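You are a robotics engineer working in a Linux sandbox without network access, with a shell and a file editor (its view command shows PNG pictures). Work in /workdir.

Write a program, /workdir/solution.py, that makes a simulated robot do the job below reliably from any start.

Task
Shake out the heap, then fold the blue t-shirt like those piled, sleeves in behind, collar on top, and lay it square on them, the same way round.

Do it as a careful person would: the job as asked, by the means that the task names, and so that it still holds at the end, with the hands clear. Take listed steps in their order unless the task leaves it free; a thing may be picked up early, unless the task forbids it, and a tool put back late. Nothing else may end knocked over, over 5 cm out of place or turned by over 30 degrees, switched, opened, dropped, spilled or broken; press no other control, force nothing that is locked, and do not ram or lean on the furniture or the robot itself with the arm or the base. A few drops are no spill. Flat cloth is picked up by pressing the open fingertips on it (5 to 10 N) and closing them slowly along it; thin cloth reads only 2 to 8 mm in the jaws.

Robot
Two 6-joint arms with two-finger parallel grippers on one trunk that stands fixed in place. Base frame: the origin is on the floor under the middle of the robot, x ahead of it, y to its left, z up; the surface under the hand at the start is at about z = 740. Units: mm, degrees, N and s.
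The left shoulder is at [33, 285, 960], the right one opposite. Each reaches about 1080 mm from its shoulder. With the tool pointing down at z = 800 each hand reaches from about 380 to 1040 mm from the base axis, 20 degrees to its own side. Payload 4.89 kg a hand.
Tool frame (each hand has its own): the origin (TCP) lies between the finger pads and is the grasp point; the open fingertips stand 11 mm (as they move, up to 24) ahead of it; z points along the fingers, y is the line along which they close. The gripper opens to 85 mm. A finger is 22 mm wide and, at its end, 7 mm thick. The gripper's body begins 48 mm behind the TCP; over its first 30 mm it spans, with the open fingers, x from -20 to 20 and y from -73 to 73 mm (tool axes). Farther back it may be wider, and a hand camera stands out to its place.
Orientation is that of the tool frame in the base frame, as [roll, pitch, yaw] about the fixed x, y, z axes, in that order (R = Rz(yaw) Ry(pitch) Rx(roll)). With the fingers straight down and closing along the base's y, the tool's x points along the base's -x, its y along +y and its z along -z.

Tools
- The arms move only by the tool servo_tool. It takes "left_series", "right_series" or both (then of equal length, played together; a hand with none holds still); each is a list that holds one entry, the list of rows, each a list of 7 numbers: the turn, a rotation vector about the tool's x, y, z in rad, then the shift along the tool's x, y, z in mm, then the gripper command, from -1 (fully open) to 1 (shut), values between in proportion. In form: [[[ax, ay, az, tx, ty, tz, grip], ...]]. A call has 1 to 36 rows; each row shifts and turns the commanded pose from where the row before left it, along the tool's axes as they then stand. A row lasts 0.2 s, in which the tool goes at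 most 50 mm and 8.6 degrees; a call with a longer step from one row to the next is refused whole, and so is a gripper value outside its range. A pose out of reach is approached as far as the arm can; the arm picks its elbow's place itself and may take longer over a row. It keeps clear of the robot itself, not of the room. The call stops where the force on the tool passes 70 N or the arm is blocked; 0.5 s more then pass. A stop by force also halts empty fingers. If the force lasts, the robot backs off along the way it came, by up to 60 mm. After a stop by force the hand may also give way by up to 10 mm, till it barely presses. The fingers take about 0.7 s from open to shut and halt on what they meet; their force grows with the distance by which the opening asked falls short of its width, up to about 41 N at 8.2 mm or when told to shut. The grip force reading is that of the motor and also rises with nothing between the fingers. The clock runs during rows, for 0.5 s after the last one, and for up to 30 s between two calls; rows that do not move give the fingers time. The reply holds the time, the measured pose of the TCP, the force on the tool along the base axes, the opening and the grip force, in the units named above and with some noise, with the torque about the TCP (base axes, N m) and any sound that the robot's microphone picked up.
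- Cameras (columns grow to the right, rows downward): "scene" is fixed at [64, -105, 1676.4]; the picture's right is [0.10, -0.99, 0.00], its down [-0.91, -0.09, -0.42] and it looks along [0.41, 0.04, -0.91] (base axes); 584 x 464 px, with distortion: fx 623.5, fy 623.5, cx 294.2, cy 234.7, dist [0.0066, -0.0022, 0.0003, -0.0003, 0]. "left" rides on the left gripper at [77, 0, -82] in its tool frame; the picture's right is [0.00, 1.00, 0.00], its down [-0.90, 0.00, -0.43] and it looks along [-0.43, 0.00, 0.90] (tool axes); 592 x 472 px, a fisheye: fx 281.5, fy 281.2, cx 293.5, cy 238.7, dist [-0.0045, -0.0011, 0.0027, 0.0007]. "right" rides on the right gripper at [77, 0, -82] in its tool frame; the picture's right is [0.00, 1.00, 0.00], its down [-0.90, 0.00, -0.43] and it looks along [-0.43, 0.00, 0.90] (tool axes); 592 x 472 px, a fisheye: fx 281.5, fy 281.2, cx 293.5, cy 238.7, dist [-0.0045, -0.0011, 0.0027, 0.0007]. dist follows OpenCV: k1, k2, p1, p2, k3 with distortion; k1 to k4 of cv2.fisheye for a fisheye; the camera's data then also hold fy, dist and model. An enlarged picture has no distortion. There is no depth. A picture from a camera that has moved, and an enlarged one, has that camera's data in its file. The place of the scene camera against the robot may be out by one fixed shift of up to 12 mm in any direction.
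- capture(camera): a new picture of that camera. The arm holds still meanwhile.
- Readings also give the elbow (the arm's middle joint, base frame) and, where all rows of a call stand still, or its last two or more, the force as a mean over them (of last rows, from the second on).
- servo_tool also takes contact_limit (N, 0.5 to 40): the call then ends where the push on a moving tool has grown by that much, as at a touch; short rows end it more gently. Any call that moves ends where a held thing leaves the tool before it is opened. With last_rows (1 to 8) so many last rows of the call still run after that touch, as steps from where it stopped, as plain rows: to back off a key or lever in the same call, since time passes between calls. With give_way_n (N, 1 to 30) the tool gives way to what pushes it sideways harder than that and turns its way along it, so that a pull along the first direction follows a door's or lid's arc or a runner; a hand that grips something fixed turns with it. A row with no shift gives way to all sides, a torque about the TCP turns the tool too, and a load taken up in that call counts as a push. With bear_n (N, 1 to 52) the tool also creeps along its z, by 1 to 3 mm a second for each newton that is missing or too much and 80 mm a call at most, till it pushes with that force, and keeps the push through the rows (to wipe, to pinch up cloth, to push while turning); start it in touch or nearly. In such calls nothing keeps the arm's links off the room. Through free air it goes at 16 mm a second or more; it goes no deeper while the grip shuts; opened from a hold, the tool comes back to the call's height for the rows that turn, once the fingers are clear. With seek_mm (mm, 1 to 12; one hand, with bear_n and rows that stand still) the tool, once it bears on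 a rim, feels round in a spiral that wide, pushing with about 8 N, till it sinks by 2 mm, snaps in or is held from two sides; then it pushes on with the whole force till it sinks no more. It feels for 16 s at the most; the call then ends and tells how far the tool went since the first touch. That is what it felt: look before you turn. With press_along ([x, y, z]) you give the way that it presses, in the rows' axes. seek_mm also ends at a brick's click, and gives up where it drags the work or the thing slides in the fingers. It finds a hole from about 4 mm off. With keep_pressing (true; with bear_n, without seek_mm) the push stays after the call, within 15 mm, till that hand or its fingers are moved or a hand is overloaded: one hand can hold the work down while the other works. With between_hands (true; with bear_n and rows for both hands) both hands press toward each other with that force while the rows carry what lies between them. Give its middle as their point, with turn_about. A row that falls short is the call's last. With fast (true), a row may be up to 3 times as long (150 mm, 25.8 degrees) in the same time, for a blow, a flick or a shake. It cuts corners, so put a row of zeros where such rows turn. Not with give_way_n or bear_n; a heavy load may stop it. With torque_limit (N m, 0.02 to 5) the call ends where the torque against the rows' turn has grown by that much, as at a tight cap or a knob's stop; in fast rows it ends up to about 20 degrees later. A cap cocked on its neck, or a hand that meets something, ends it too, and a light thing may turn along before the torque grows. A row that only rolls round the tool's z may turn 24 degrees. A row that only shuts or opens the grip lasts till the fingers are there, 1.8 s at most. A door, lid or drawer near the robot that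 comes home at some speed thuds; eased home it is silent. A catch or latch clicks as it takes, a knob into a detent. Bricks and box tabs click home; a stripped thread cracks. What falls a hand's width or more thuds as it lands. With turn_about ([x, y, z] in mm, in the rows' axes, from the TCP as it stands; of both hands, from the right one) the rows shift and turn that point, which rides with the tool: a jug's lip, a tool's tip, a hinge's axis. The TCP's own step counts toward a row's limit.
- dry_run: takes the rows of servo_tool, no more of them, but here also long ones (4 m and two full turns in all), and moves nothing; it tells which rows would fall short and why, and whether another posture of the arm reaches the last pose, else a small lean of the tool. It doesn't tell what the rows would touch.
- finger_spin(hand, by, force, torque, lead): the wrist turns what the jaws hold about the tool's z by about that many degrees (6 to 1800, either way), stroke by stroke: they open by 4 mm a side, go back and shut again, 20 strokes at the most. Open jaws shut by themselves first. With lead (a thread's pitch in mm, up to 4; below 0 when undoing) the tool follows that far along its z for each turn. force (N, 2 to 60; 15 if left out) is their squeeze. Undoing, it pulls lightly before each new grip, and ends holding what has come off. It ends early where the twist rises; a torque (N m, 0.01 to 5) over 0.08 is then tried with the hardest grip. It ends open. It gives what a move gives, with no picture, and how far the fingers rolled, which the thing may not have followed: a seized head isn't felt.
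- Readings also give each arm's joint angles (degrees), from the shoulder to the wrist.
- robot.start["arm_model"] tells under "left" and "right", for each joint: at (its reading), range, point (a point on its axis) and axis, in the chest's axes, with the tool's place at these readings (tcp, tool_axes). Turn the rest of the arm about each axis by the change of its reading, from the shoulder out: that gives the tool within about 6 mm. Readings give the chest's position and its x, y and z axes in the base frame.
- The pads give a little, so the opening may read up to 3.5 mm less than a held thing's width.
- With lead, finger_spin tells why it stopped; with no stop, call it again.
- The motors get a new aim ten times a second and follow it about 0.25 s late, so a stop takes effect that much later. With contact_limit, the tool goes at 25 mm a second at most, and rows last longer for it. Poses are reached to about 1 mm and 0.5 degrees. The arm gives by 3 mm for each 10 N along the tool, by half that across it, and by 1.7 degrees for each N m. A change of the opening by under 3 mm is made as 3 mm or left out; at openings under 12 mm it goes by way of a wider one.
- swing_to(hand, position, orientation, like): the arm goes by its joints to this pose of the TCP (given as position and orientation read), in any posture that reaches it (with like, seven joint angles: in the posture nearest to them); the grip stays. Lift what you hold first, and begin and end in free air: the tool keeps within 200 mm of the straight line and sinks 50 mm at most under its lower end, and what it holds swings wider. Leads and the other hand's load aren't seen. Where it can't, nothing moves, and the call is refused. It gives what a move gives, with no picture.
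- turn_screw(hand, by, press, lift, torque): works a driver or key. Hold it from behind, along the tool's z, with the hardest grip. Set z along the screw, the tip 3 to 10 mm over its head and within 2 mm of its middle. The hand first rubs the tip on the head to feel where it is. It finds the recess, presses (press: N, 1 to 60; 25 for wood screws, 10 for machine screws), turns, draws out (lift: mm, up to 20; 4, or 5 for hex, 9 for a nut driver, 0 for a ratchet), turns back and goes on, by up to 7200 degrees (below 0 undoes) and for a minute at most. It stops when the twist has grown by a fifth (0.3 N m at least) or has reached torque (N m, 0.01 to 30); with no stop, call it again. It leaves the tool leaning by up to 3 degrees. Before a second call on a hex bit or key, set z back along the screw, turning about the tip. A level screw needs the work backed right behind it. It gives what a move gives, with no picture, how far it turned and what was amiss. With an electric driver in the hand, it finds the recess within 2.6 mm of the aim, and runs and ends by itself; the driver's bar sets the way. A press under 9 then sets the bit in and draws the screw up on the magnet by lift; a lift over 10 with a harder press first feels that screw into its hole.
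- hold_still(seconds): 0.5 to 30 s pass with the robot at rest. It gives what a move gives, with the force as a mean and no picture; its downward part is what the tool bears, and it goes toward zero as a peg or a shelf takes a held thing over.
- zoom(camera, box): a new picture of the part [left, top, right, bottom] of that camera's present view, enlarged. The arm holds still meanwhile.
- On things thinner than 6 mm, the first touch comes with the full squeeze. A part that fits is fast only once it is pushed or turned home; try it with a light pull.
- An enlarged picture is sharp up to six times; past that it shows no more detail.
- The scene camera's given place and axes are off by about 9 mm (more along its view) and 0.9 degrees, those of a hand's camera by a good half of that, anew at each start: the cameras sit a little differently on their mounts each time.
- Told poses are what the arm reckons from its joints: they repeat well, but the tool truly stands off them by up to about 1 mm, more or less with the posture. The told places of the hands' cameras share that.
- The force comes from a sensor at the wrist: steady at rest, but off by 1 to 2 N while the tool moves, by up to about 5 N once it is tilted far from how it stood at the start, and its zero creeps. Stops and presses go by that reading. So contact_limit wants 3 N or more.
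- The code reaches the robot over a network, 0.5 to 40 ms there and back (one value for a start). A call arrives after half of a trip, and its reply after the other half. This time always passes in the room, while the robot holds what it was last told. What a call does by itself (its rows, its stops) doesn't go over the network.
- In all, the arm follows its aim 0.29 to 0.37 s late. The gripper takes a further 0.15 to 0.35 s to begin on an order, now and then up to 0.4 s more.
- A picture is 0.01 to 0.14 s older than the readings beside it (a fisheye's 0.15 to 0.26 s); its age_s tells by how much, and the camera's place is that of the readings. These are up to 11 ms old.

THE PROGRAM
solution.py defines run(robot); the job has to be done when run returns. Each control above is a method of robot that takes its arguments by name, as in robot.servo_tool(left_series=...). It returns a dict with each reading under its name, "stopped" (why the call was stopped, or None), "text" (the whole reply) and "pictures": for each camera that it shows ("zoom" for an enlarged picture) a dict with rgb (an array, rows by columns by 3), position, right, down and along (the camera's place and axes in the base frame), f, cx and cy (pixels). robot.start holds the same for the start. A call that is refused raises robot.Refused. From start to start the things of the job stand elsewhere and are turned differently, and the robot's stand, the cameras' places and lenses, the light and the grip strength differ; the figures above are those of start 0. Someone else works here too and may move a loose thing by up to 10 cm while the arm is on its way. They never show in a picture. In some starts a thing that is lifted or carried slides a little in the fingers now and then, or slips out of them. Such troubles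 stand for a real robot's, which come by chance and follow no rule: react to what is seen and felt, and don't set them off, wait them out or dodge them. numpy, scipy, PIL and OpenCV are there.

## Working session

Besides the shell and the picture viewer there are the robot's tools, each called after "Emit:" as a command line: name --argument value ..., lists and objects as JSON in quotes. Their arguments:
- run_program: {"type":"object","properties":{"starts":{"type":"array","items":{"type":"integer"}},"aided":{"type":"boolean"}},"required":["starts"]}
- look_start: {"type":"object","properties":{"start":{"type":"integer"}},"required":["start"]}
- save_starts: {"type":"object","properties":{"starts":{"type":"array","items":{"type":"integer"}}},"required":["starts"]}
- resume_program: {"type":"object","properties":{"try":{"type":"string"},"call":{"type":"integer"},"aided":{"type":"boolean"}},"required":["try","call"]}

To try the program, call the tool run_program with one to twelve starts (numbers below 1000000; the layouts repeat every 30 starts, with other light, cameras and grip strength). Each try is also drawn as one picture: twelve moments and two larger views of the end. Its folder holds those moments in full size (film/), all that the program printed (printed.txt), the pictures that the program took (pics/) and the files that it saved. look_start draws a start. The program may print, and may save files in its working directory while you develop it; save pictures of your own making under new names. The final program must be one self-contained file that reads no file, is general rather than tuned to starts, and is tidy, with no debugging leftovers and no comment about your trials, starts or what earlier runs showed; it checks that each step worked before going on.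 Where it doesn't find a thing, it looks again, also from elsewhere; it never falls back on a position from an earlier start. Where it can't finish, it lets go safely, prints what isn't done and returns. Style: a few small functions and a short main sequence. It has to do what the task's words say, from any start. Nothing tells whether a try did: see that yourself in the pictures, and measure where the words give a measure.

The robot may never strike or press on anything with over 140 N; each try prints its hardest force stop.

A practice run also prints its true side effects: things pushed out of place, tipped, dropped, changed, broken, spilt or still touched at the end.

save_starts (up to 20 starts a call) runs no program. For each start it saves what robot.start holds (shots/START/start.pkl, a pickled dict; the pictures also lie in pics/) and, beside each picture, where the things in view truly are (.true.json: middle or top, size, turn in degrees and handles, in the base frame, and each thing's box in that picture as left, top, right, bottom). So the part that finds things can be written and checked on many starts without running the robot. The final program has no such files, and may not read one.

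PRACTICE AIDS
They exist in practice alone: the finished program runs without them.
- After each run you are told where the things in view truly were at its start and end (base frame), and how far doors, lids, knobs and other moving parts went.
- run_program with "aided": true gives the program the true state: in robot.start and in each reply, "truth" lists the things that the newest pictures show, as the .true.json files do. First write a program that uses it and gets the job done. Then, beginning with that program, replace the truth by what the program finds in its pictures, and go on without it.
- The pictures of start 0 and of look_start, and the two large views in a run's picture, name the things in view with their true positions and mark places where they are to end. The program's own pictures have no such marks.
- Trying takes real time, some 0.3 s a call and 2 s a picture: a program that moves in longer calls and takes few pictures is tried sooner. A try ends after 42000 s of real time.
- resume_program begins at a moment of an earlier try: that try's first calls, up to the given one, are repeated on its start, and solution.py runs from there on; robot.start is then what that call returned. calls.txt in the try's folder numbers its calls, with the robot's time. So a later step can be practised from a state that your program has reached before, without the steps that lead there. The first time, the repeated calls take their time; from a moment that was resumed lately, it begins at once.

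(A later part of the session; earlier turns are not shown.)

```bash
cd /workdir; cat dev/p4_do.py
```

```text
# ---------------------------------------------------------------- handling

def look_poses(bench):
    """Both cameras look down on the free part of the table, each from its own end."""
    middle = (max(bench.near, 330) + bench.far) / 2 - 40
    y = bench.pile.left + 170
    return {LEFT: pose(LEFT, (min(middle, 780), bench.left - 210), TABLE + 340, -90),
            RIGHT: pose(RIGHT, (min(middle, farthest(RIGHT, y, 790)), y), TABLE + 340, 90),
            "grip": dict.fromkeys(HANDS, OPEN)}


def high_poses(x):
    """Both cameras look over the whole table."""
    return {h: pose(h, (x, 260 * SIDE[h]), TABLE + 460, 0) for h in HANDS} | {"grip": dict.fromkeys(HANDS, OPEN)}


def above(hand, xy, yaw):
    """The pose that puts this hand's camera over xy."""
    return {hand: pose(hand, xy + CAMERA * unit(yaw), TABLE + 360, yaw)}


def calibrate(arms, hand, xy):
    """Find how the camera sits on its mount: its error changes sign when the hand makes half a turn."""
    middles = []
    for yaw in (90 * SIDE[hand], -90 * SIDE[hand]):
        arms.go(above(hand, xy, yaw))
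        mask = largest(blue_parts(plan([arms.picture(hand)], TABLE + 30)) & (np.linalg.norm(GRID - xy, axis=2) < 250))
        middles.append(GRID[mask].mean(0) if mask.any() else np.full(2, np.nan))
    error = (middles[0] - middles[1]) / 2
    note("mount", hand, error)  #DBG
    if np.linalg.norm(error) < 11:
        arms.mount[hand] += arms.tool(hand)[1].inv().apply([*error, 0])


def aside(bench):
    """The right hand out of the left one's way."""
    return {RIGHT: pose(RIGHT, (max(bench.pile.centre[0], 600), bench.pile.centre[1] - 80), TABLE + 380, 0)}


def survey(arms, x):
    """Find table, pile and shirt from high up, and calibrate the cameras on them."""
    arms.go(high_poses(x))
    pics = arms.pictures()
    bench = Bench(pics)
    arms.corner = np.array([bench.far, bench.left])
    heap = Shirt(pics, bench, TABLE + 55).points.mean(0)
    arms.go(aside(bench))
    calibrate(arms, LEFT, heap)
    arms.go({LEFT: look_poses(bench)[LEFT]})
    calibrate(arms, RIGHT, bench.pile.centre)
    bench.pile = Pile(arms.picture(RIGHT), bench.pile.centre)
    arms.go(look_poses(bench))
    return bench


def let_go(arms, hands, slide, *after, rise=4):
    """Open a little, slide off the cloth, which brushes its edge flat, and rise."""
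    ends = {h: (p[:2] + slide, p[2] + rise, p[3]) for h in hands for p in [arms.pose[h]]}
    arms.go({"grip": dict.fromkeys(hands, 30.0)}, dict(arms.poses(ends), step=25),
            arms.poses({h: (xy - slide / 3, z + 80, yaw) for h, (xy, z, yaw) in ends.items()}), *after)


def touch_height(p, opening):
    """How far above a surface this pose stands when its lowest fingertip touches."""
    x, y = np.abs(attitude(p).as_matrix()[2, :2])
    return 11 * x + opening / 2 * y - tips_back(opening)


def tips_back(opening):
    """How far the fingertips have drawn back at this opening."""
    return max(opening - 12, 0) ** 2 / 410


def press(arms, aims, force):
    """Feel for the surface under each aim; gives the poses that push on it with this force."""
    rest = {h: arms.force(h)[2] for h in aims}
    aims = {h: p - [0, 0, GIVE * 6, 0, 0, 0] for h, p in aims.items()}
    for _ in range(10):
        arms.go(aims, {}, {})
        push = {h: arms.force(h)[2] - rest[h] for h in aims}
        note("press", *[f"{h} {aims[h][2]:.1f} {push[h]:.1f}" for h in aims])  #DBG
        aims = {h: p - [0, 0, GIVE * (force - push[h]), 0, 0, 0] for h, p in aims.items()}
        if all(2.5 < f < 2 * force for f in push.values()):
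            break
    return aims


def pinch(arms, spots, z=TABLE + 2, bite=BITE, inward=None, ledge=0.0, least=THIN, meanwhile=()):
    """Press the open fingertips on the cloth at each hand's (xy, yaw) and close them along it.

    The fingertip on the side of `inward` stays where it is, so that the cloth there is not dragged;
    the other one runs `ledge` lower, so that it takes up the edge of the lowest layer too.
    A hand that holds no more than `least` tries again with a wider bite."""
    spots = {h: (xy, level_yaw(h, xy, yaw)) for h, (xy, yaw) in spots.items()}

    def over(height):
        return arms.poses({h: (xy, z + height, yaw) for h, (xy, yaw) in spots.items()}, level=height < 60)

    def closing(p, opening):
        jaws = unit(p[3] + 90)
        jaws *= 0.65 if inward is None else np.sign(jaws @ inward)
        heel = ledge / (max(opening, 30) + 7)
        return np.r_[jaws * (bite - opening) / 2, -tips_back(opening) - heel * opening / 2, 0, jaws * np.degrees(heel)]

    for bite, height, force in ((bite, 100, 8), (min(bite + 14, 84), 30, 10), (min(bite + 24, 84), 30, 10)):
        arms.go(dict(over(height), grip=dict.fromkeys(spots, bite), **dict(meanwhile)), dict(over(14), step=70), {})
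        aims = {h: p + closing(p, bite) + [0, 0, touch_height(p, 0), 0, 0, 0] for h, p in over(0).items()}
        pressed = {h: p - closing(p, bite) for h, p in press(arms, aims, force).items()}
        arms.go(*[{h: p + closing(p, opening) for h, p in pressed.items()} | {"grip": dict.fromkeys(spots, opening)}
                  for opening in (*np.linspace(bite, 13, int(bite / 6)), 0.0)], {})
        spots = {h: spot for h, spot in spots.items() if not arms.holds(h, least)}
        if not spots:
            return
    raise Trouble("the pinch took too little cloth")


def pinch_pair(arms, points, inward=None):
    """Pinch with both hands so that both ridges run along the line between them."""
    line = (bearing(points[LEFT] - points[RIGHT]) + 90) % 360 - 90
    at_edge = points[LEFT][1] > arms.corner[1] - 100 and abs(line - 90) > 25
    pinch(arms, {LEFT: (points[LEFT], -90 if at_edge else line - 180), RIGHT: (points[RIGHT], line)}, inward=inward)
    return Hold(arms, {LEFT: -180, RIGHT: 0})


class Hold:
    """Both hands on the cloth: the line between them is carried about as one."""

    def __init__(self, arms, yaw=None):
        left, right = arms.pose[LEFT], arms.pose[RIGHT]
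        self.centre, self.z = (left + right)[:2] / 2, (left + right)[2] / 2
        self.span, self.angle = np.linalg.norm((left - right)[:2]), (bearing(left - right) + 90) % 360 - 90
        self.arms, self.yaw = arms, yaw or {h: arms.pose[h][3] - self.angle for h in HANDS}

    def to(self, centre=None, z=None, step=90, **changes):
        """A leg to a new place."""
        vars(self).update(changes)
        self.centre = self.centre if centre is None else np.asarray(centre, float)
        self.z = self.z if z is None else z
        half = unit(self.angle) * self.span / 2
        places = {h: (self.centre + SIDE[h] * half, self.z, self.angle + self.yaw[h]) for h in HANDS}
        return dict(self.arms.poses(places), step=step)

    def go(self, *legs):
        self.arms.go(*legs)
        if not all(self.arms.holds(h) for h in HANDS):
            raise Trouble("the cloth slipped from the fingers")

    def lift(self, centre, z, angle=90):
        start, turn = np.r_[self.centre, self.z + 50], angle - self.angle
        legs = [self.to(z=self.z + 50)]
        for share in (0.33, 0.67, 1):
            place = start + (np.r_[centre, z] - start) * [share, share, min(1, 1.25 * share)]
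            legs.append(self.to(place[:2], place[2], angle=angle - turn * (1 - share)))
        return legs

    def pull(self):
        return (self.arms.force(RIGHT) - self.arms.force(LEFT))[:2] @ unit(self.angle) / 2

    def stretch(self, most):
        """Draw the hands apart until the cloth between them is taut."""
        slack = self.pull()
        while self.span < most and self.pull() - slack < TAUT:
            step = 35 if self.pull() - slack < 0.6 else 15
            self.go(self.to(self.centre - unit(self.angle) * step / 2, span=self.span + step))
            note("stretch", self.span, self.pull(), slack)  #DBG

    def shake(self):
        z = self.z
        return [self.to(z=z + rise, step=130) for rise in (110, 0, 110, 0)]


def berth(bench, span):
    """The y of a hold's middle and its span, so that it fits between the pile and the table's end."""
    first, last = bench.pile.left + 55, bench.left - 20
    span = min(span, last - first)
    return first + np.clip((last - first - span - 45) * 0.6, 0, 30) + span / 2, span


def trail(arms, bench, way):
    """Shake what the left hand holds and draw it out over the table, to the far left (way 1) or back (-1)."""
    if way > 0:
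        start = max(bench.near + 170, 450), bench.pile.left + 170
        end = min(bench.far - 110, 930), bench.left - 120
    else:
        start = min(bench.far - 130, farthest(LEFT, bench.left - 120, 815)), bench.left - 120
        end = max(bench.near + 55, 380), bench.pile.left + 70
    start, end, held = np.r_[start, TABLE + 800], np.r_[end, TABLE + 18], arms.pose[LEFT]
    course = bearing(way * (end - start))
    yaw = course - 180 * (abs(held[3] - course) > 90)

    def through(a, b, shares, yaws):
        return [arms.poses({LEFT: (p[:2], p[2], np.interp(s, (0, 1), yaws))}) for s in shares for p in [a + (b - a) * s]]

    rise = through(held[:3] + [0, 0, 60], start, (0, 0.35, 0.7, 1), (held[3], yaw))
    shake = [{LEFT: rise[-1][LEFT] - [0, 0, drop, 0, 0, 0], "step": 130} for drop in (260, 0, 260, 0, 0, 0)]
    arms.go(*rise, *shake)
    if not arms.holds(LEFT):
        raise Trouble("the cloth slipped from the fingers")
    arms.go(*through(start, end, (0.3, 0.6, 0.9, 1), (yaw, yaw)))
    let_go(arms, [LEFT], 15 * way * unit(course), {LEFT: look_poses(bench)[LEFT]} if way < 0 else {}, look_poses(bench))


def shake_heap(arms, bench, shirt):
    """Take the top of the heap in the left hand and shake it out."""
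    xy = shirt.middle()
    yaw = heading(LEFT, xy)
    for height in (84, 50):
        arms.go({LEFT: pose(LEFT, xy, TABLE + height + 100, yaw), "grip": {LEFT: 58.0}} | aside(bench),
                {LEFT: pose(LEFT, xy, TABLE + height, yaw), "step": 50}, {"grip": {LEFT: 0.0}})
        if arms.holds(LEFT):
            break
    else:
        pinch(arms, {LEFT: (xy, yaw)}, TABLE + 10)
    trail(arms, bench, 1)


def shake_by_tip(arms, bench, shirt, way):
    """Take the tip that lies farthest along `way` in the left hand and shake the shirt out by it."""
    xy = shirt.tip(LEFT, lambda p: p @ way)
    yaw = -90 if xy[1] > bench.left - 100 else (bearing(xy - shirt.points.mean(0)) + 120) % 180 - 120
    note("tip", xy, yaw)  #DBG
    pinch(arms, {LEFT: (xy, yaw)}, meanwhile=aside(bench))
    trail(arms, bench, -1)


def spread(arms, bench, hold, start, end, slant):
    """Lift what both hands hold, stretch and shake it, and lay it flat moving from x = start to x = end.

    The left hand keeps `slant` farther out than the right."""
    way, angle = np.sign(end - start), bearing([slant, 650])
    y, hold.span = berth(bench, hold.span - (30 if way > 0 else 0))
    hold.go(*hold.lift((min(start, farthest(RIGHT, bench.pile.left + 170, 930)), y), TABLE + DROP, angle))
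    hold.stretch(780)
    taut, middle = hold.span, hold.centre
    y, span = berth(bench, taut * unit(angle)[1])
    slope = min(DROP, abs(end - start) / 1.06 + 16)
    hold.go(hold.to(middle + 45 * unit(angle), span=taut - 90), *hold.shake(), hold.to(middle, span=taut),
            *hold.shake()[:2], hold.to((start, y), span=span / unit(angle)[1], step=45), hold.to(),
            hold.to(z=TABLE + slope, step=45), hold.to((end - way * 45, y), TABLE + 58, step=65),
            hold.to((end, y), TABLE + 16, step=35))
    let_go(arms, HANDS, np.array([22 * way, 0]), look_poses(bench))


def spread_by_ends(arms, bench, shirt, ways):
    """Spread the shirt by the tips that lie farthest along each hand's way; they end at the far edge."""
    ends = {h: shirt.tip(h, lambda p: p @ ways[h]) for h in HANDS}
    note("ends", ends)  #DBG
    right = min(bench.far - 112, farthest(RIGHT, bench.pile.left + 60, 965))
    left = min(bench.far - 112, farthest(LEFT, bench.left - 30, 1000), right + 130)
    end = (left + right) / 2
    spread(arms, bench, pinch_pair(arms, ends), max(end - DROP - 50, 320 + left - end), end, left - right)


def reachable(bench, points):
    return all(p is not None and bench.workable(p) and radius(h, p) < 1005 for h, p in points.items())


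def spread_by_side(arms, bench, points, slant=0, inward=None):
    """Spread the shirt by a shoulder and the hem, so that this side ends folded at the near edge."""
    note("side", points, slant)  #DBG
    end = max(bench.near + 48 + slant / 2, 350 - slant / 4)
    start = min(bench.far - 55 - slant / 2, farthest(RIGHT, bench.pile.left + 85, 990) + slant / 2, end + DROP + 30)
    spread(arms, bench, pinch_pair(arms, points, inward), start, end, slant)


def fold_far_side(arms, bench, flank, crease):
    """Turn the far side of the face-down shirt over onto its back."""
    yaw = bearing(crease[0] - crease[1])
    out, yaws = unit(yaw - 90), {LEFT: yaw - 180, RIGHT: yaw}
    points = {LEFT: flank.sleeve(), RIGHT: flank.hem_corner()}
    note("far side", points)  #DBG
    pinch(arms, {h: (points[h], yaws[h]) for h in HANDS}, inward=-out)
    start = {h: arms.pose[h] for h in HANDS}
    flap = {h: (p[:2] - crease[0]) @ out - WIDTH + ROLL for h, p in start.items()}
    arms.go(*[dict(arms.poses({h: (p[:2] - out * share * 2 * flap[h], TABLE + 15 + rise * flap[h],
                                   p[3] + share * (yaws[h] - p[3])) for h, p in start.items()}), step=40)
              for share, rise in ((0.03, 0.1), (0.25, 0.48), (0.5, 0.8), (0.8, 0.42), (1, 0))])
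    let_go(arms, HANDS, -55 * out, look_poses(bench), rise=-2)


def fold_in_half(arms, bench, strip):
    """Draw the strip within reach by its hem and turn its lower half over onto the upper."""
    up, side = strip.up, strip.widths[1] / 2 - 30
    points = {h: strip.shirt.last_cloth(strip.place(-SIDE[h] * side, strip.length - 80), -up, 17) for h in HANDS}
    note("half", points)  #DBG
    pinch(arms, {h: (p, bearing(up) - 90) for h, p in points.items()}, TABLE + 3, 46, up, ledge=2.5, least=3.4)
    hold, collar = Hold(arms), strip.collar
    held = (collar - hold.centre) @ up
    hang = held - LENGTH - ROLL
    limit = ARM_BASE[RIGHT][1] + np.sqrt(max(880 ** 2 - (collar[0] - side - ARM_BASE[RIGHT][0]) ** 2, 0))
    collar = collar - up * max(collar[1] - max(min(limit, 320), bench.pile.left + LENGTH + 45), 0)
    hold.go(hold.to(z=hold.z + 45, span=hold.span + 6, step=45),
            hold.to(collar - up * (LENGTH + 150), TABLE + hang, step=70), hold.to(collar - up * LENGTH, step=70), {})
    note("collar due", collar, "held", held, "hang", hang)  #DBG
    collar = Shirt(arms.pictures(), bench).collar(collar - up * 200, up)
    note("collar seen", collar)  #DBG
    end = collar - up * (LENGTH - hang - 4)
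    hold.go(hold.to(end - up * (hang - 50), TABLE + hang - 45, step=45), hold.to(end - up * 40, TABLE + 65, step=45),
            hold.to(end, TABLE + 18, step=30))
    clear = {RIGHT: pose(RIGHT, end + across(up) * side - up * 190, TABLE + 200, 20)}
    let_go(arms, HANDS, 55 * up, clear, look_poses(bench), rise=-5)


def close_look(arms, bench, xy):
    """Measure the packet at xy and the pile, each from straight above."""
    arms.go(above(RIGHT, bench.pile.centre, -90), above(LEFT, xy, -90))
    bench.pile = Pile(arms.picture(RIGHT), bench.pile.centre)
    return Strip(Shirt([arms.picture(LEFT)], bench, TABLE + 10), boxed=True)


def pinch_packet(arms, packet):
    """Pinch the shoulders of the face-down packet together with the hem that lies on them."""
    hem = 2 * packet.length + ROLL - HEM[1]
    inner, side = np.clip(hem + 16, 70, 92), packet.widths[0] / 2 - 24
    bite = min(inner - 6, 80)
    points = {h: packet.place(-SIDE[h] * side, inner - bite / 2) for h in HANDS}
    note("pins", points, "hem", hem, "inner", inner, "bite", bite)  #DBG
    arms.go({LEFT: pose(LEFT, points[LEFT] + [40, 40], TABLE + 250, -20)})
    pinch(arms, {h: (p, bearing(packet.up) - 90) for h, p in points.items()}, TABLE + 7, bite, -packet.up, 7.0, 6.0)
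    snap(arms, "pinched", HANDS)  #DBG
    return Hold(arms)


def lay_on_pile(arms, bench, packet):
    """Lift the packet by its collar end and draw it face up over the pile's near edge onto the pile."""
    pile, hold = bench.pile, pinch_packet(arms, packet)
    note("pile", pile.centre, pile.angle, pile.length, pile.width)  #DBG
    up, (down, leftward) = unit(pile.angle), turned(packet.collar - hold.centre, -bearing(packet.up))
    angle = pile.angle + 90 - np.degrees(np.arcsin(unit(hold.angle) @ packet.up))
    fold, hang = pile.centre - up * packet.length / 2 + across(up) * leftward, packet.length - down
    start = fold - up * np.clip(fold[0] - hold.span / 2 * up[1] - 215, 30, 70)
    end, z = fold + up * (hang + 4), pile.top + hang
    hold.go(hold.to(z=hold.z + 40, step=40, span=hold.span + 4), hold.to(hold.centre - packet.up * 170, z - 15, step=70),
            *hold.lift(start, z + 45, angle)[1:], hold.to(), hold.to())
    hold.go(hold.to(z=z - 18, step=24), hold.to(fold + up * 10, z - 24, step=28),
            hold.to(end - up * 65, pile.top + 66, step=45), hold.to(end, pile.top + 34, step=19),
            hold.to(z=pile.top + 24))
    snap(arms, "landed", HANDS)  #DBG
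    ends = arms.poses({h: (within(h, p[:2] + 56 * up, 1036), pile.top + 16, p[3]) for h, p in arms.pose.items()})
    arms.go({"grip": dict.fromkeys(HANDS, 30.0)},
            dict({h: p + [0, 0, touch_height(p, 30), 0, 0, 0] for h, p in ends.items()}, step=20))
    snap(arms, "swept", HANDS)  #DBG
    arms.go(arms.poses({h: (p[:2], pile.top + 110, p[3]) for h, p in arms.pose.items()}),
            hold.to(end - up * 60, pile.top + 220) | {"grip": dict.fromkeys(HANDS, OPEN)},
            {LEFT: look_poses(bench)[LEFT]}, above(RIGHT, pile.centre, -90))


def take_off_pile(arms, bench, shift):
    """Pinch the shirt that lies on the pile, `shift` from its middle, and draw it out over the table."""
    xy = np.maximum(bench.pile.centre + turned(shift, bench.pile.angle), [510, -np.inf])
    arms.go({RIGHT: pose(RIGHT, (max(xy[0] - 100, 480), xy[1] - 330), TABLE + 380, 0)})
    pinch(arms, {LEFT: (xy, heading(LEFT, xy))}, bench.pile.top + 4)
    trail(arms, bench, 1)


def put_down(arms, bench):
    """After trouble: lay down whatever is still held, over the free part of the table, and go back to look."""
    held = [h for h in HANDS if arms.holds(h) and arms.pose[h][2] > TABLE + 40]
    free = [h for h in HANDS if h not in held]
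    if free:
        arms.go({"grip": dict.fromkeys(free, 40.0)},
                arms.poses({h: (p[:2], max(p[2], TABLE + 150), p[3]) for h in free for p in [arms.pose[h]]}))
    if held == [LEFT]:
        arms.go(aside(bench))
        return trail(arms, bench, 1)
    if held:
        y = bench.pile.left + 130
        apart = np.linalg.norm((arms.pose[LEFT] - arms.pose[RIGHT])[:2]) if LEFT in held else np.inf
        ys = {RIGHT: y, LEFT: min(y + apart, bench.left - 100)}
        x = max(bench.near + 150, 450)
        arms.go(arms.poses({h: ((x, ys[h]), TABLE + 480, -90 * SIDE[h]) for h in HANDS}),
                arms.poses({h: ((min(x + 330, 880), ys[h]), TABLE + 20, -90 * SIDE[h]) for h in held}))
        return let_go(arms, held, np.array([15, 0]), look_poses(bench))
    arms.go(look_poses(bench))
```

```bash
cd /workdir; cat dev/p5_main.py; cat dev/debug.py; cat dev/st.py
```

```text
# ---------------------------------------------------------------- choosing the next step

def finish(arms, bench, shirt):
    """Lay the packet on the pile and see whether it lies square there; None if it is not neat enough to go there."""
    packet, step = close_look(arms, bench, shirt.points.mean(0)), None
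    tell_strip(packet); note("neat", packet.neat(LENGTH - 3))  #DBG
    if packet.neat(LENGTH - 3):
        lay_on_pile(arms, bench, packet)
        snap(arms, "end", ("scene",))  #DBG
        pics = arms.pictures()
        step = "pile" if bench.pile.is_topped(pics[1]) and not loose_shirt(pics, bench, bench.pile.top) else "astray"
        for p in (above(RIGHT, bench.pile.centre, 90), {RIGHT: pose(RIGHT, bench.pile.centre + [90, -200], TABLE + 170, 90)}):  #DBG
            arms.go(p); snap(arms, "turned", (RIGHT,))  #DBG
    arms.go(look_poses(bench))
    return step


def fold_strip(arms, bench, shirt):
    """Fold the strip in half if it is neat, else let its far side fall open again; None if it is no strip."""
    strip = Strip(shirt)
    tell_strip(strip); note("neat", strip.neat(HEM[1] + 8))  #DBG
    if strip.neat(HEM[1] + 8):
        fold_in_half(arms, bench, strip)
        return "half"
    if strip.length > 600:
        spread_by_side(arms, bench, {h: shirt.tip(h, lambda p: p @ [-1, SIDE[h]]) for h in HANDS})
        return "near side"


def fold_side(arms, bench, flank, last):
    """The step for a shirt that lies flat with its collar to the left; None if it is out of reach."""
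    face_up = flank.lettering > 200
    if last == "near side" and not face_up and flank.sleeve() is not None:
        crease = flank.crease()
        if crease is not None and reachable(bench, {RIGHT: flank.hem_corner()}):
            fold_far_side(arms, bench, flank, crease)
            return "far side"
    shoulder, hem = (WIDTH / 2 - 3, WIDTH / 2 - 12) if face_up else (176, 140)
    points = {LEFT: flank.shoulder(shoulder), RIGHT: flank.hem(hem)}
    if reachable(bench, points):
        spread_by_side(arms, bench, points, 0, -flank.out)
        return "near side" if face_up else "side"


def spread_by_flank(arms, bench, shirt, done):
    """The step for a shirt of which a shoulder can be made out; None if there is none."""
    flanks = [f for f in tell(shirt) if f.score > 0.69]
    if flanks and flanks[0].up @ unit(105) < 0:
        shake_by_tip(arms, bench, shirt, -flanks[0].up - [0.3, 0])
        return "tip"
    flanks = [f for f in flanks if f.up @ unit(105) > 0]
    for f in flanks:
        if f.side == -1 and f.square() and f.up[1] > 0.85 and (step := fold_side(arms, bench, f, done[-1])):
            return step
    choices = [({LEFT: f.shoulder(160), RIGHT: f.hem_corner()}, 54) for f in flanks]
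    for points, slant in choices + [(shirt.free_side() if done[-1] == "ends" else None, 0)]:
        if points and reachable(bench, points):
            spread_by_side(arms, bench, points, slant)
            return "side"


def open_out(arms, bench, shirt, done):
    """The step for a shirt in no known shape: it is shaken out by its tips."""
    (axis, extent), last = shirt.axis(), done[-1]
    if last == "tip" and (extent > 520 or done[-2:] == ["tip"] * 2):
        spread_by_ends(arms, bench, shirt, {LEFT: axis, RIGHT: -axis})
        return "ends"
    if last in ("ends", "side") and extent > 620 and done[-3:] != ["ends"] * 3 and done[-4:] != ["side"] * 4:
        way = 1 if last == "ends" else -1
        spread_by_ends(arms, bench, shirt, {LEFT: unit(90 + 24 * way), RIGHT: unit(-90 + 25 * way)})
        return "ends"
    shake_by_tip(arms, bench, shirt, axis if last == "tip" else -axis)
    return "tip"


def begin(arms, bench, pics, done):
    """Shake the shirt out from wherever it lies; it is looked for from high up too."""
    heap = loose_shirt(pics, bench, TABLE + 55)
    if not heap:
        arms.go(high_poses(VIEWS[len(done) % 3]))
        heap = loose_shirt(arms.pictures(), bench, TABLE + 55)
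    if heap:
        shake_heap(arms, bench, heap)
    elif "half" in done:
        take_off_pile(arms, bench, ((-60, 70), (40, 70), (-60, 0))[len(done) % 3])
    else:
        raise Trouble("the shirt is not in view")
    return "heap"


def advance(arms, bench, done):
    """Look at the shirt and do what its state calls for. Gives the name of that step."""
    pics, last = arms.pictures(), done[-1]
    shirt = loose_shirt(pics, bench)
    note("=== look", done, *(("extent", shirt.axis()[1], "area", len(shirt.points) * 4) if shirt else ()))  #DBG
    if not shirt or shirt.axis()[1] < 360 or last in ("survey", "astray", "trouble"):
        return begin(arms, bench, pics, done)
    if last == "half":
        return finish(arms, bench, shirt) or begin(arms, bench, pics, done)
    return (last == "far side" and fold_strip(arms, bench, shirt)
            or done[-4:] != ["side"] * 4 and spread_by_flank(arms, bench, shirt, done)
            or open_out(arms, bench, shirt, done))


def recover(arms, bench):
    for _ in range(3):
        try:
            return put_down(arms, bench)
        except Trouble as why:
            print("While letting go:", why)
            note("TROUBLE2", why)  #DBG


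def run(robot):
    robot, t0 = Logged(robot), time.time()  #DBG
    arms, bench, done, troubles = Arms(robot), None, ["survey"], 0
    for steps_left in range(STEPS, 0, -1):
        if done[-1] == "pile" or troubles == 5 or done[-1] == "astray" and steps_left < 9:
            break
        if time.time() - t0 > LIMIT + (3500 if done[-1] in ("near side", "far side", "half") else 0) or done[-1] == "astray" and not REDO:  #DBG
            snap(arms, "timeout", HANDS); break  #DBG
        try:
            bench = bench or survey(arms, VIEWS[troubles % 3])
            note(bench.near, bench.far, bench.left, bench.pile.centre, bench.pile.angle, bench.pile.left)  #DBG
            done.append(advance(arms, bench, done))
            troubles = 0
        except Trouble as why:
            print("Looking again:", why)
            note("TROUBLE", why); snap(arms, "trouble", ("scene",))  #DBG
            troubles += 1
            if bench:
                done += ["trouble"] * (troubles > 1)
                recover(arms, bench)
    note("finished", done, time.time() - t0)  #DBG
    print("Steps:", ", ".join(done))
    print({"pile": "The shirt lies folded on the pile.",
           "astray": "Not done: the shirt is folded, but it does not lie square on the pile."}
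          .get(done[-1], "Not done: the shirt is not folded and laid on the pile."))


import pickle, time
np.set_printoptions(precision=1, suppress=True, linewidth=200)
def note(*a):
    with open('log.txt', 'a') as f: print(*[round(float(x), 2) if isinstance(x, (float, np.floating)) else x for x in a], file=f)
def snap(arms, tag, cams=('scene', 'right')):
    note('snap', tag)
    for c in cams: arms.picture(c)
class Logged:
    def __init__(s, robot):
        s.r, s.start, s.Refused, s.n, s.t = robot, robot.start, robot.Refused, 0, robot.start.get('time', 0); s.t0 = time.time()
    def servo_tool(s, **k):
        t = time.time(); r = s.r.servo_tool(**k); s.n += 1
        n = len(next(v for a, v in k.items() if 'series' in a)[0])
        note(f"#{s.n} rows {n}{' bear' if 'bear_n' in k else ''} t={r['time']:.1f} (+{r['time']-s.t:.1f}) real {time.time()-t:.0f}",
             *[f"|{h[0]} {np.round(r[h+'_position']).astype(int)} F{np.array(r[h+'_force'])} w{r[h+'_grip_width']:.1f}" for h in HANDS if h+'_series' in k], r['stopped'] or '')
        if True: open('texts.txt', 'a').write(f"#{s.n}\n{r['text']}\n")
        s.t = r['time']; return r
    def keep(s, r, c):
        s.n += 1; tr = [t for t in r.get('truth') or [] if 'works' in t['name']]
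        if type(s.r).__name__ != 'Mock':
            pickle.dump(dict(pic=r['pictures'][c], truth=tr[0] if tr else None, time=r.get('time')), open(f'c{s.n:03d}_{c}.pkl', 'wb'))
        note(f'#{s.n} cap {c}', *([np.array(tr[0]['own_corners']).astype(int).tolist(), tr[0]['neck'], tr[0]['lies_open']] if tr and c == 'right' else []))
        return r
    def capture(s, camera): return s.keep(s.r.capture(camera=camera), camera)
    def zoom(s, **k): return s.keep(s.r.zoom(**k), 'zoom')
    def __getattr__(s, k): return getattr(s.r, k)
def tell(shirt):
    fl = shirt.flanks()
    for f in fl: note('flank', f.side, 'score', f.score, 'share', f.match.share, f.match.origin, f.match.angle, 'corner', f.corner and f.corner.share, f.square(), 'letters', f.lettering)
    return fl
def tell_strip(s):
    note('strip', s.collar, bearing(s.up), 'len', s.length, 'w', s.widths, 'bulge', s.bulge, 'skew', s.skew, 'letters', len(s.shirt.lettering) * 4)
LIMIT, REDO = 7500, False
# all looks of tries as rows of top views: st.py res run_start[:from:to] ...
import sys,re; sys.path.insert(0,'/workdir/dev')
from show import *
from tv import topview
res=float(sys.argv[1]); rows=[]
for arg in sys.argv[2:]:
    run,*r=arg.split(':'); L=open(f'/workdir/runs/{run}/log.txt').read().split('\n')
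    near,far,left=map(float,[l for l in L if re.match(r'\d',l)][0].split()[:3]); row=[]
    looks=[]
    for i,l in enumerate(L):
        m=re.match(r'#(\d+) cap left',l)
        if m and 'cap right' in L[i+1] and (L[i+2].startswith('===') or L[i-1].startswith('snap')):
            t=re.findall(r"'(\w+)'",L[i+2]) if L[i+2].startswith('===') else [L[i-1][5:]]
            looks.append((int(m[1]),t[-1] if t else 'start'))
    for n,t in looks[slice(*map(int,r)) if r else slice(1,None)]:
        im=topview(run,[n,n+1],(int(far)-700,int(far)+20),(int(left)-880,int(left)+20),745,res)
        cv2.putText(im,f'{run[-2:]} {t}',(45,20),0,0.55,(0,0,255),2); row.append(im)
    rows.append(row)
n=max(map(len,rows)); n=min(n,int(1900/rows[0][0].shape[1])); ims=[]
for r in rows: ims+=r+[r[0]*0]*(-len(r)%n)
tile(ims,n)
```

```bash
cd /workdir; python dev/st.py 2.5 030_start84; cp out/m.png out/a84.png; python dev/st.py 2.5 030_start88; cp out/m.png out/a88.png; nproc; ls runs | tail -30
```

```text
2
021_start31
021_start33
021_start34
021_start42
021_start49
021_start56
022_start42
023_start42
024_start42
025_start0
025_start1
025_start2
025_start24
025_start26
025_start7
026_start42
027_start42
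028_start42
029_start0
029_start1
029_start14
029_start24
029_start26
029_start28
030_start61
030_start69
030_start74
030_start84
030_start86
030_start88
```

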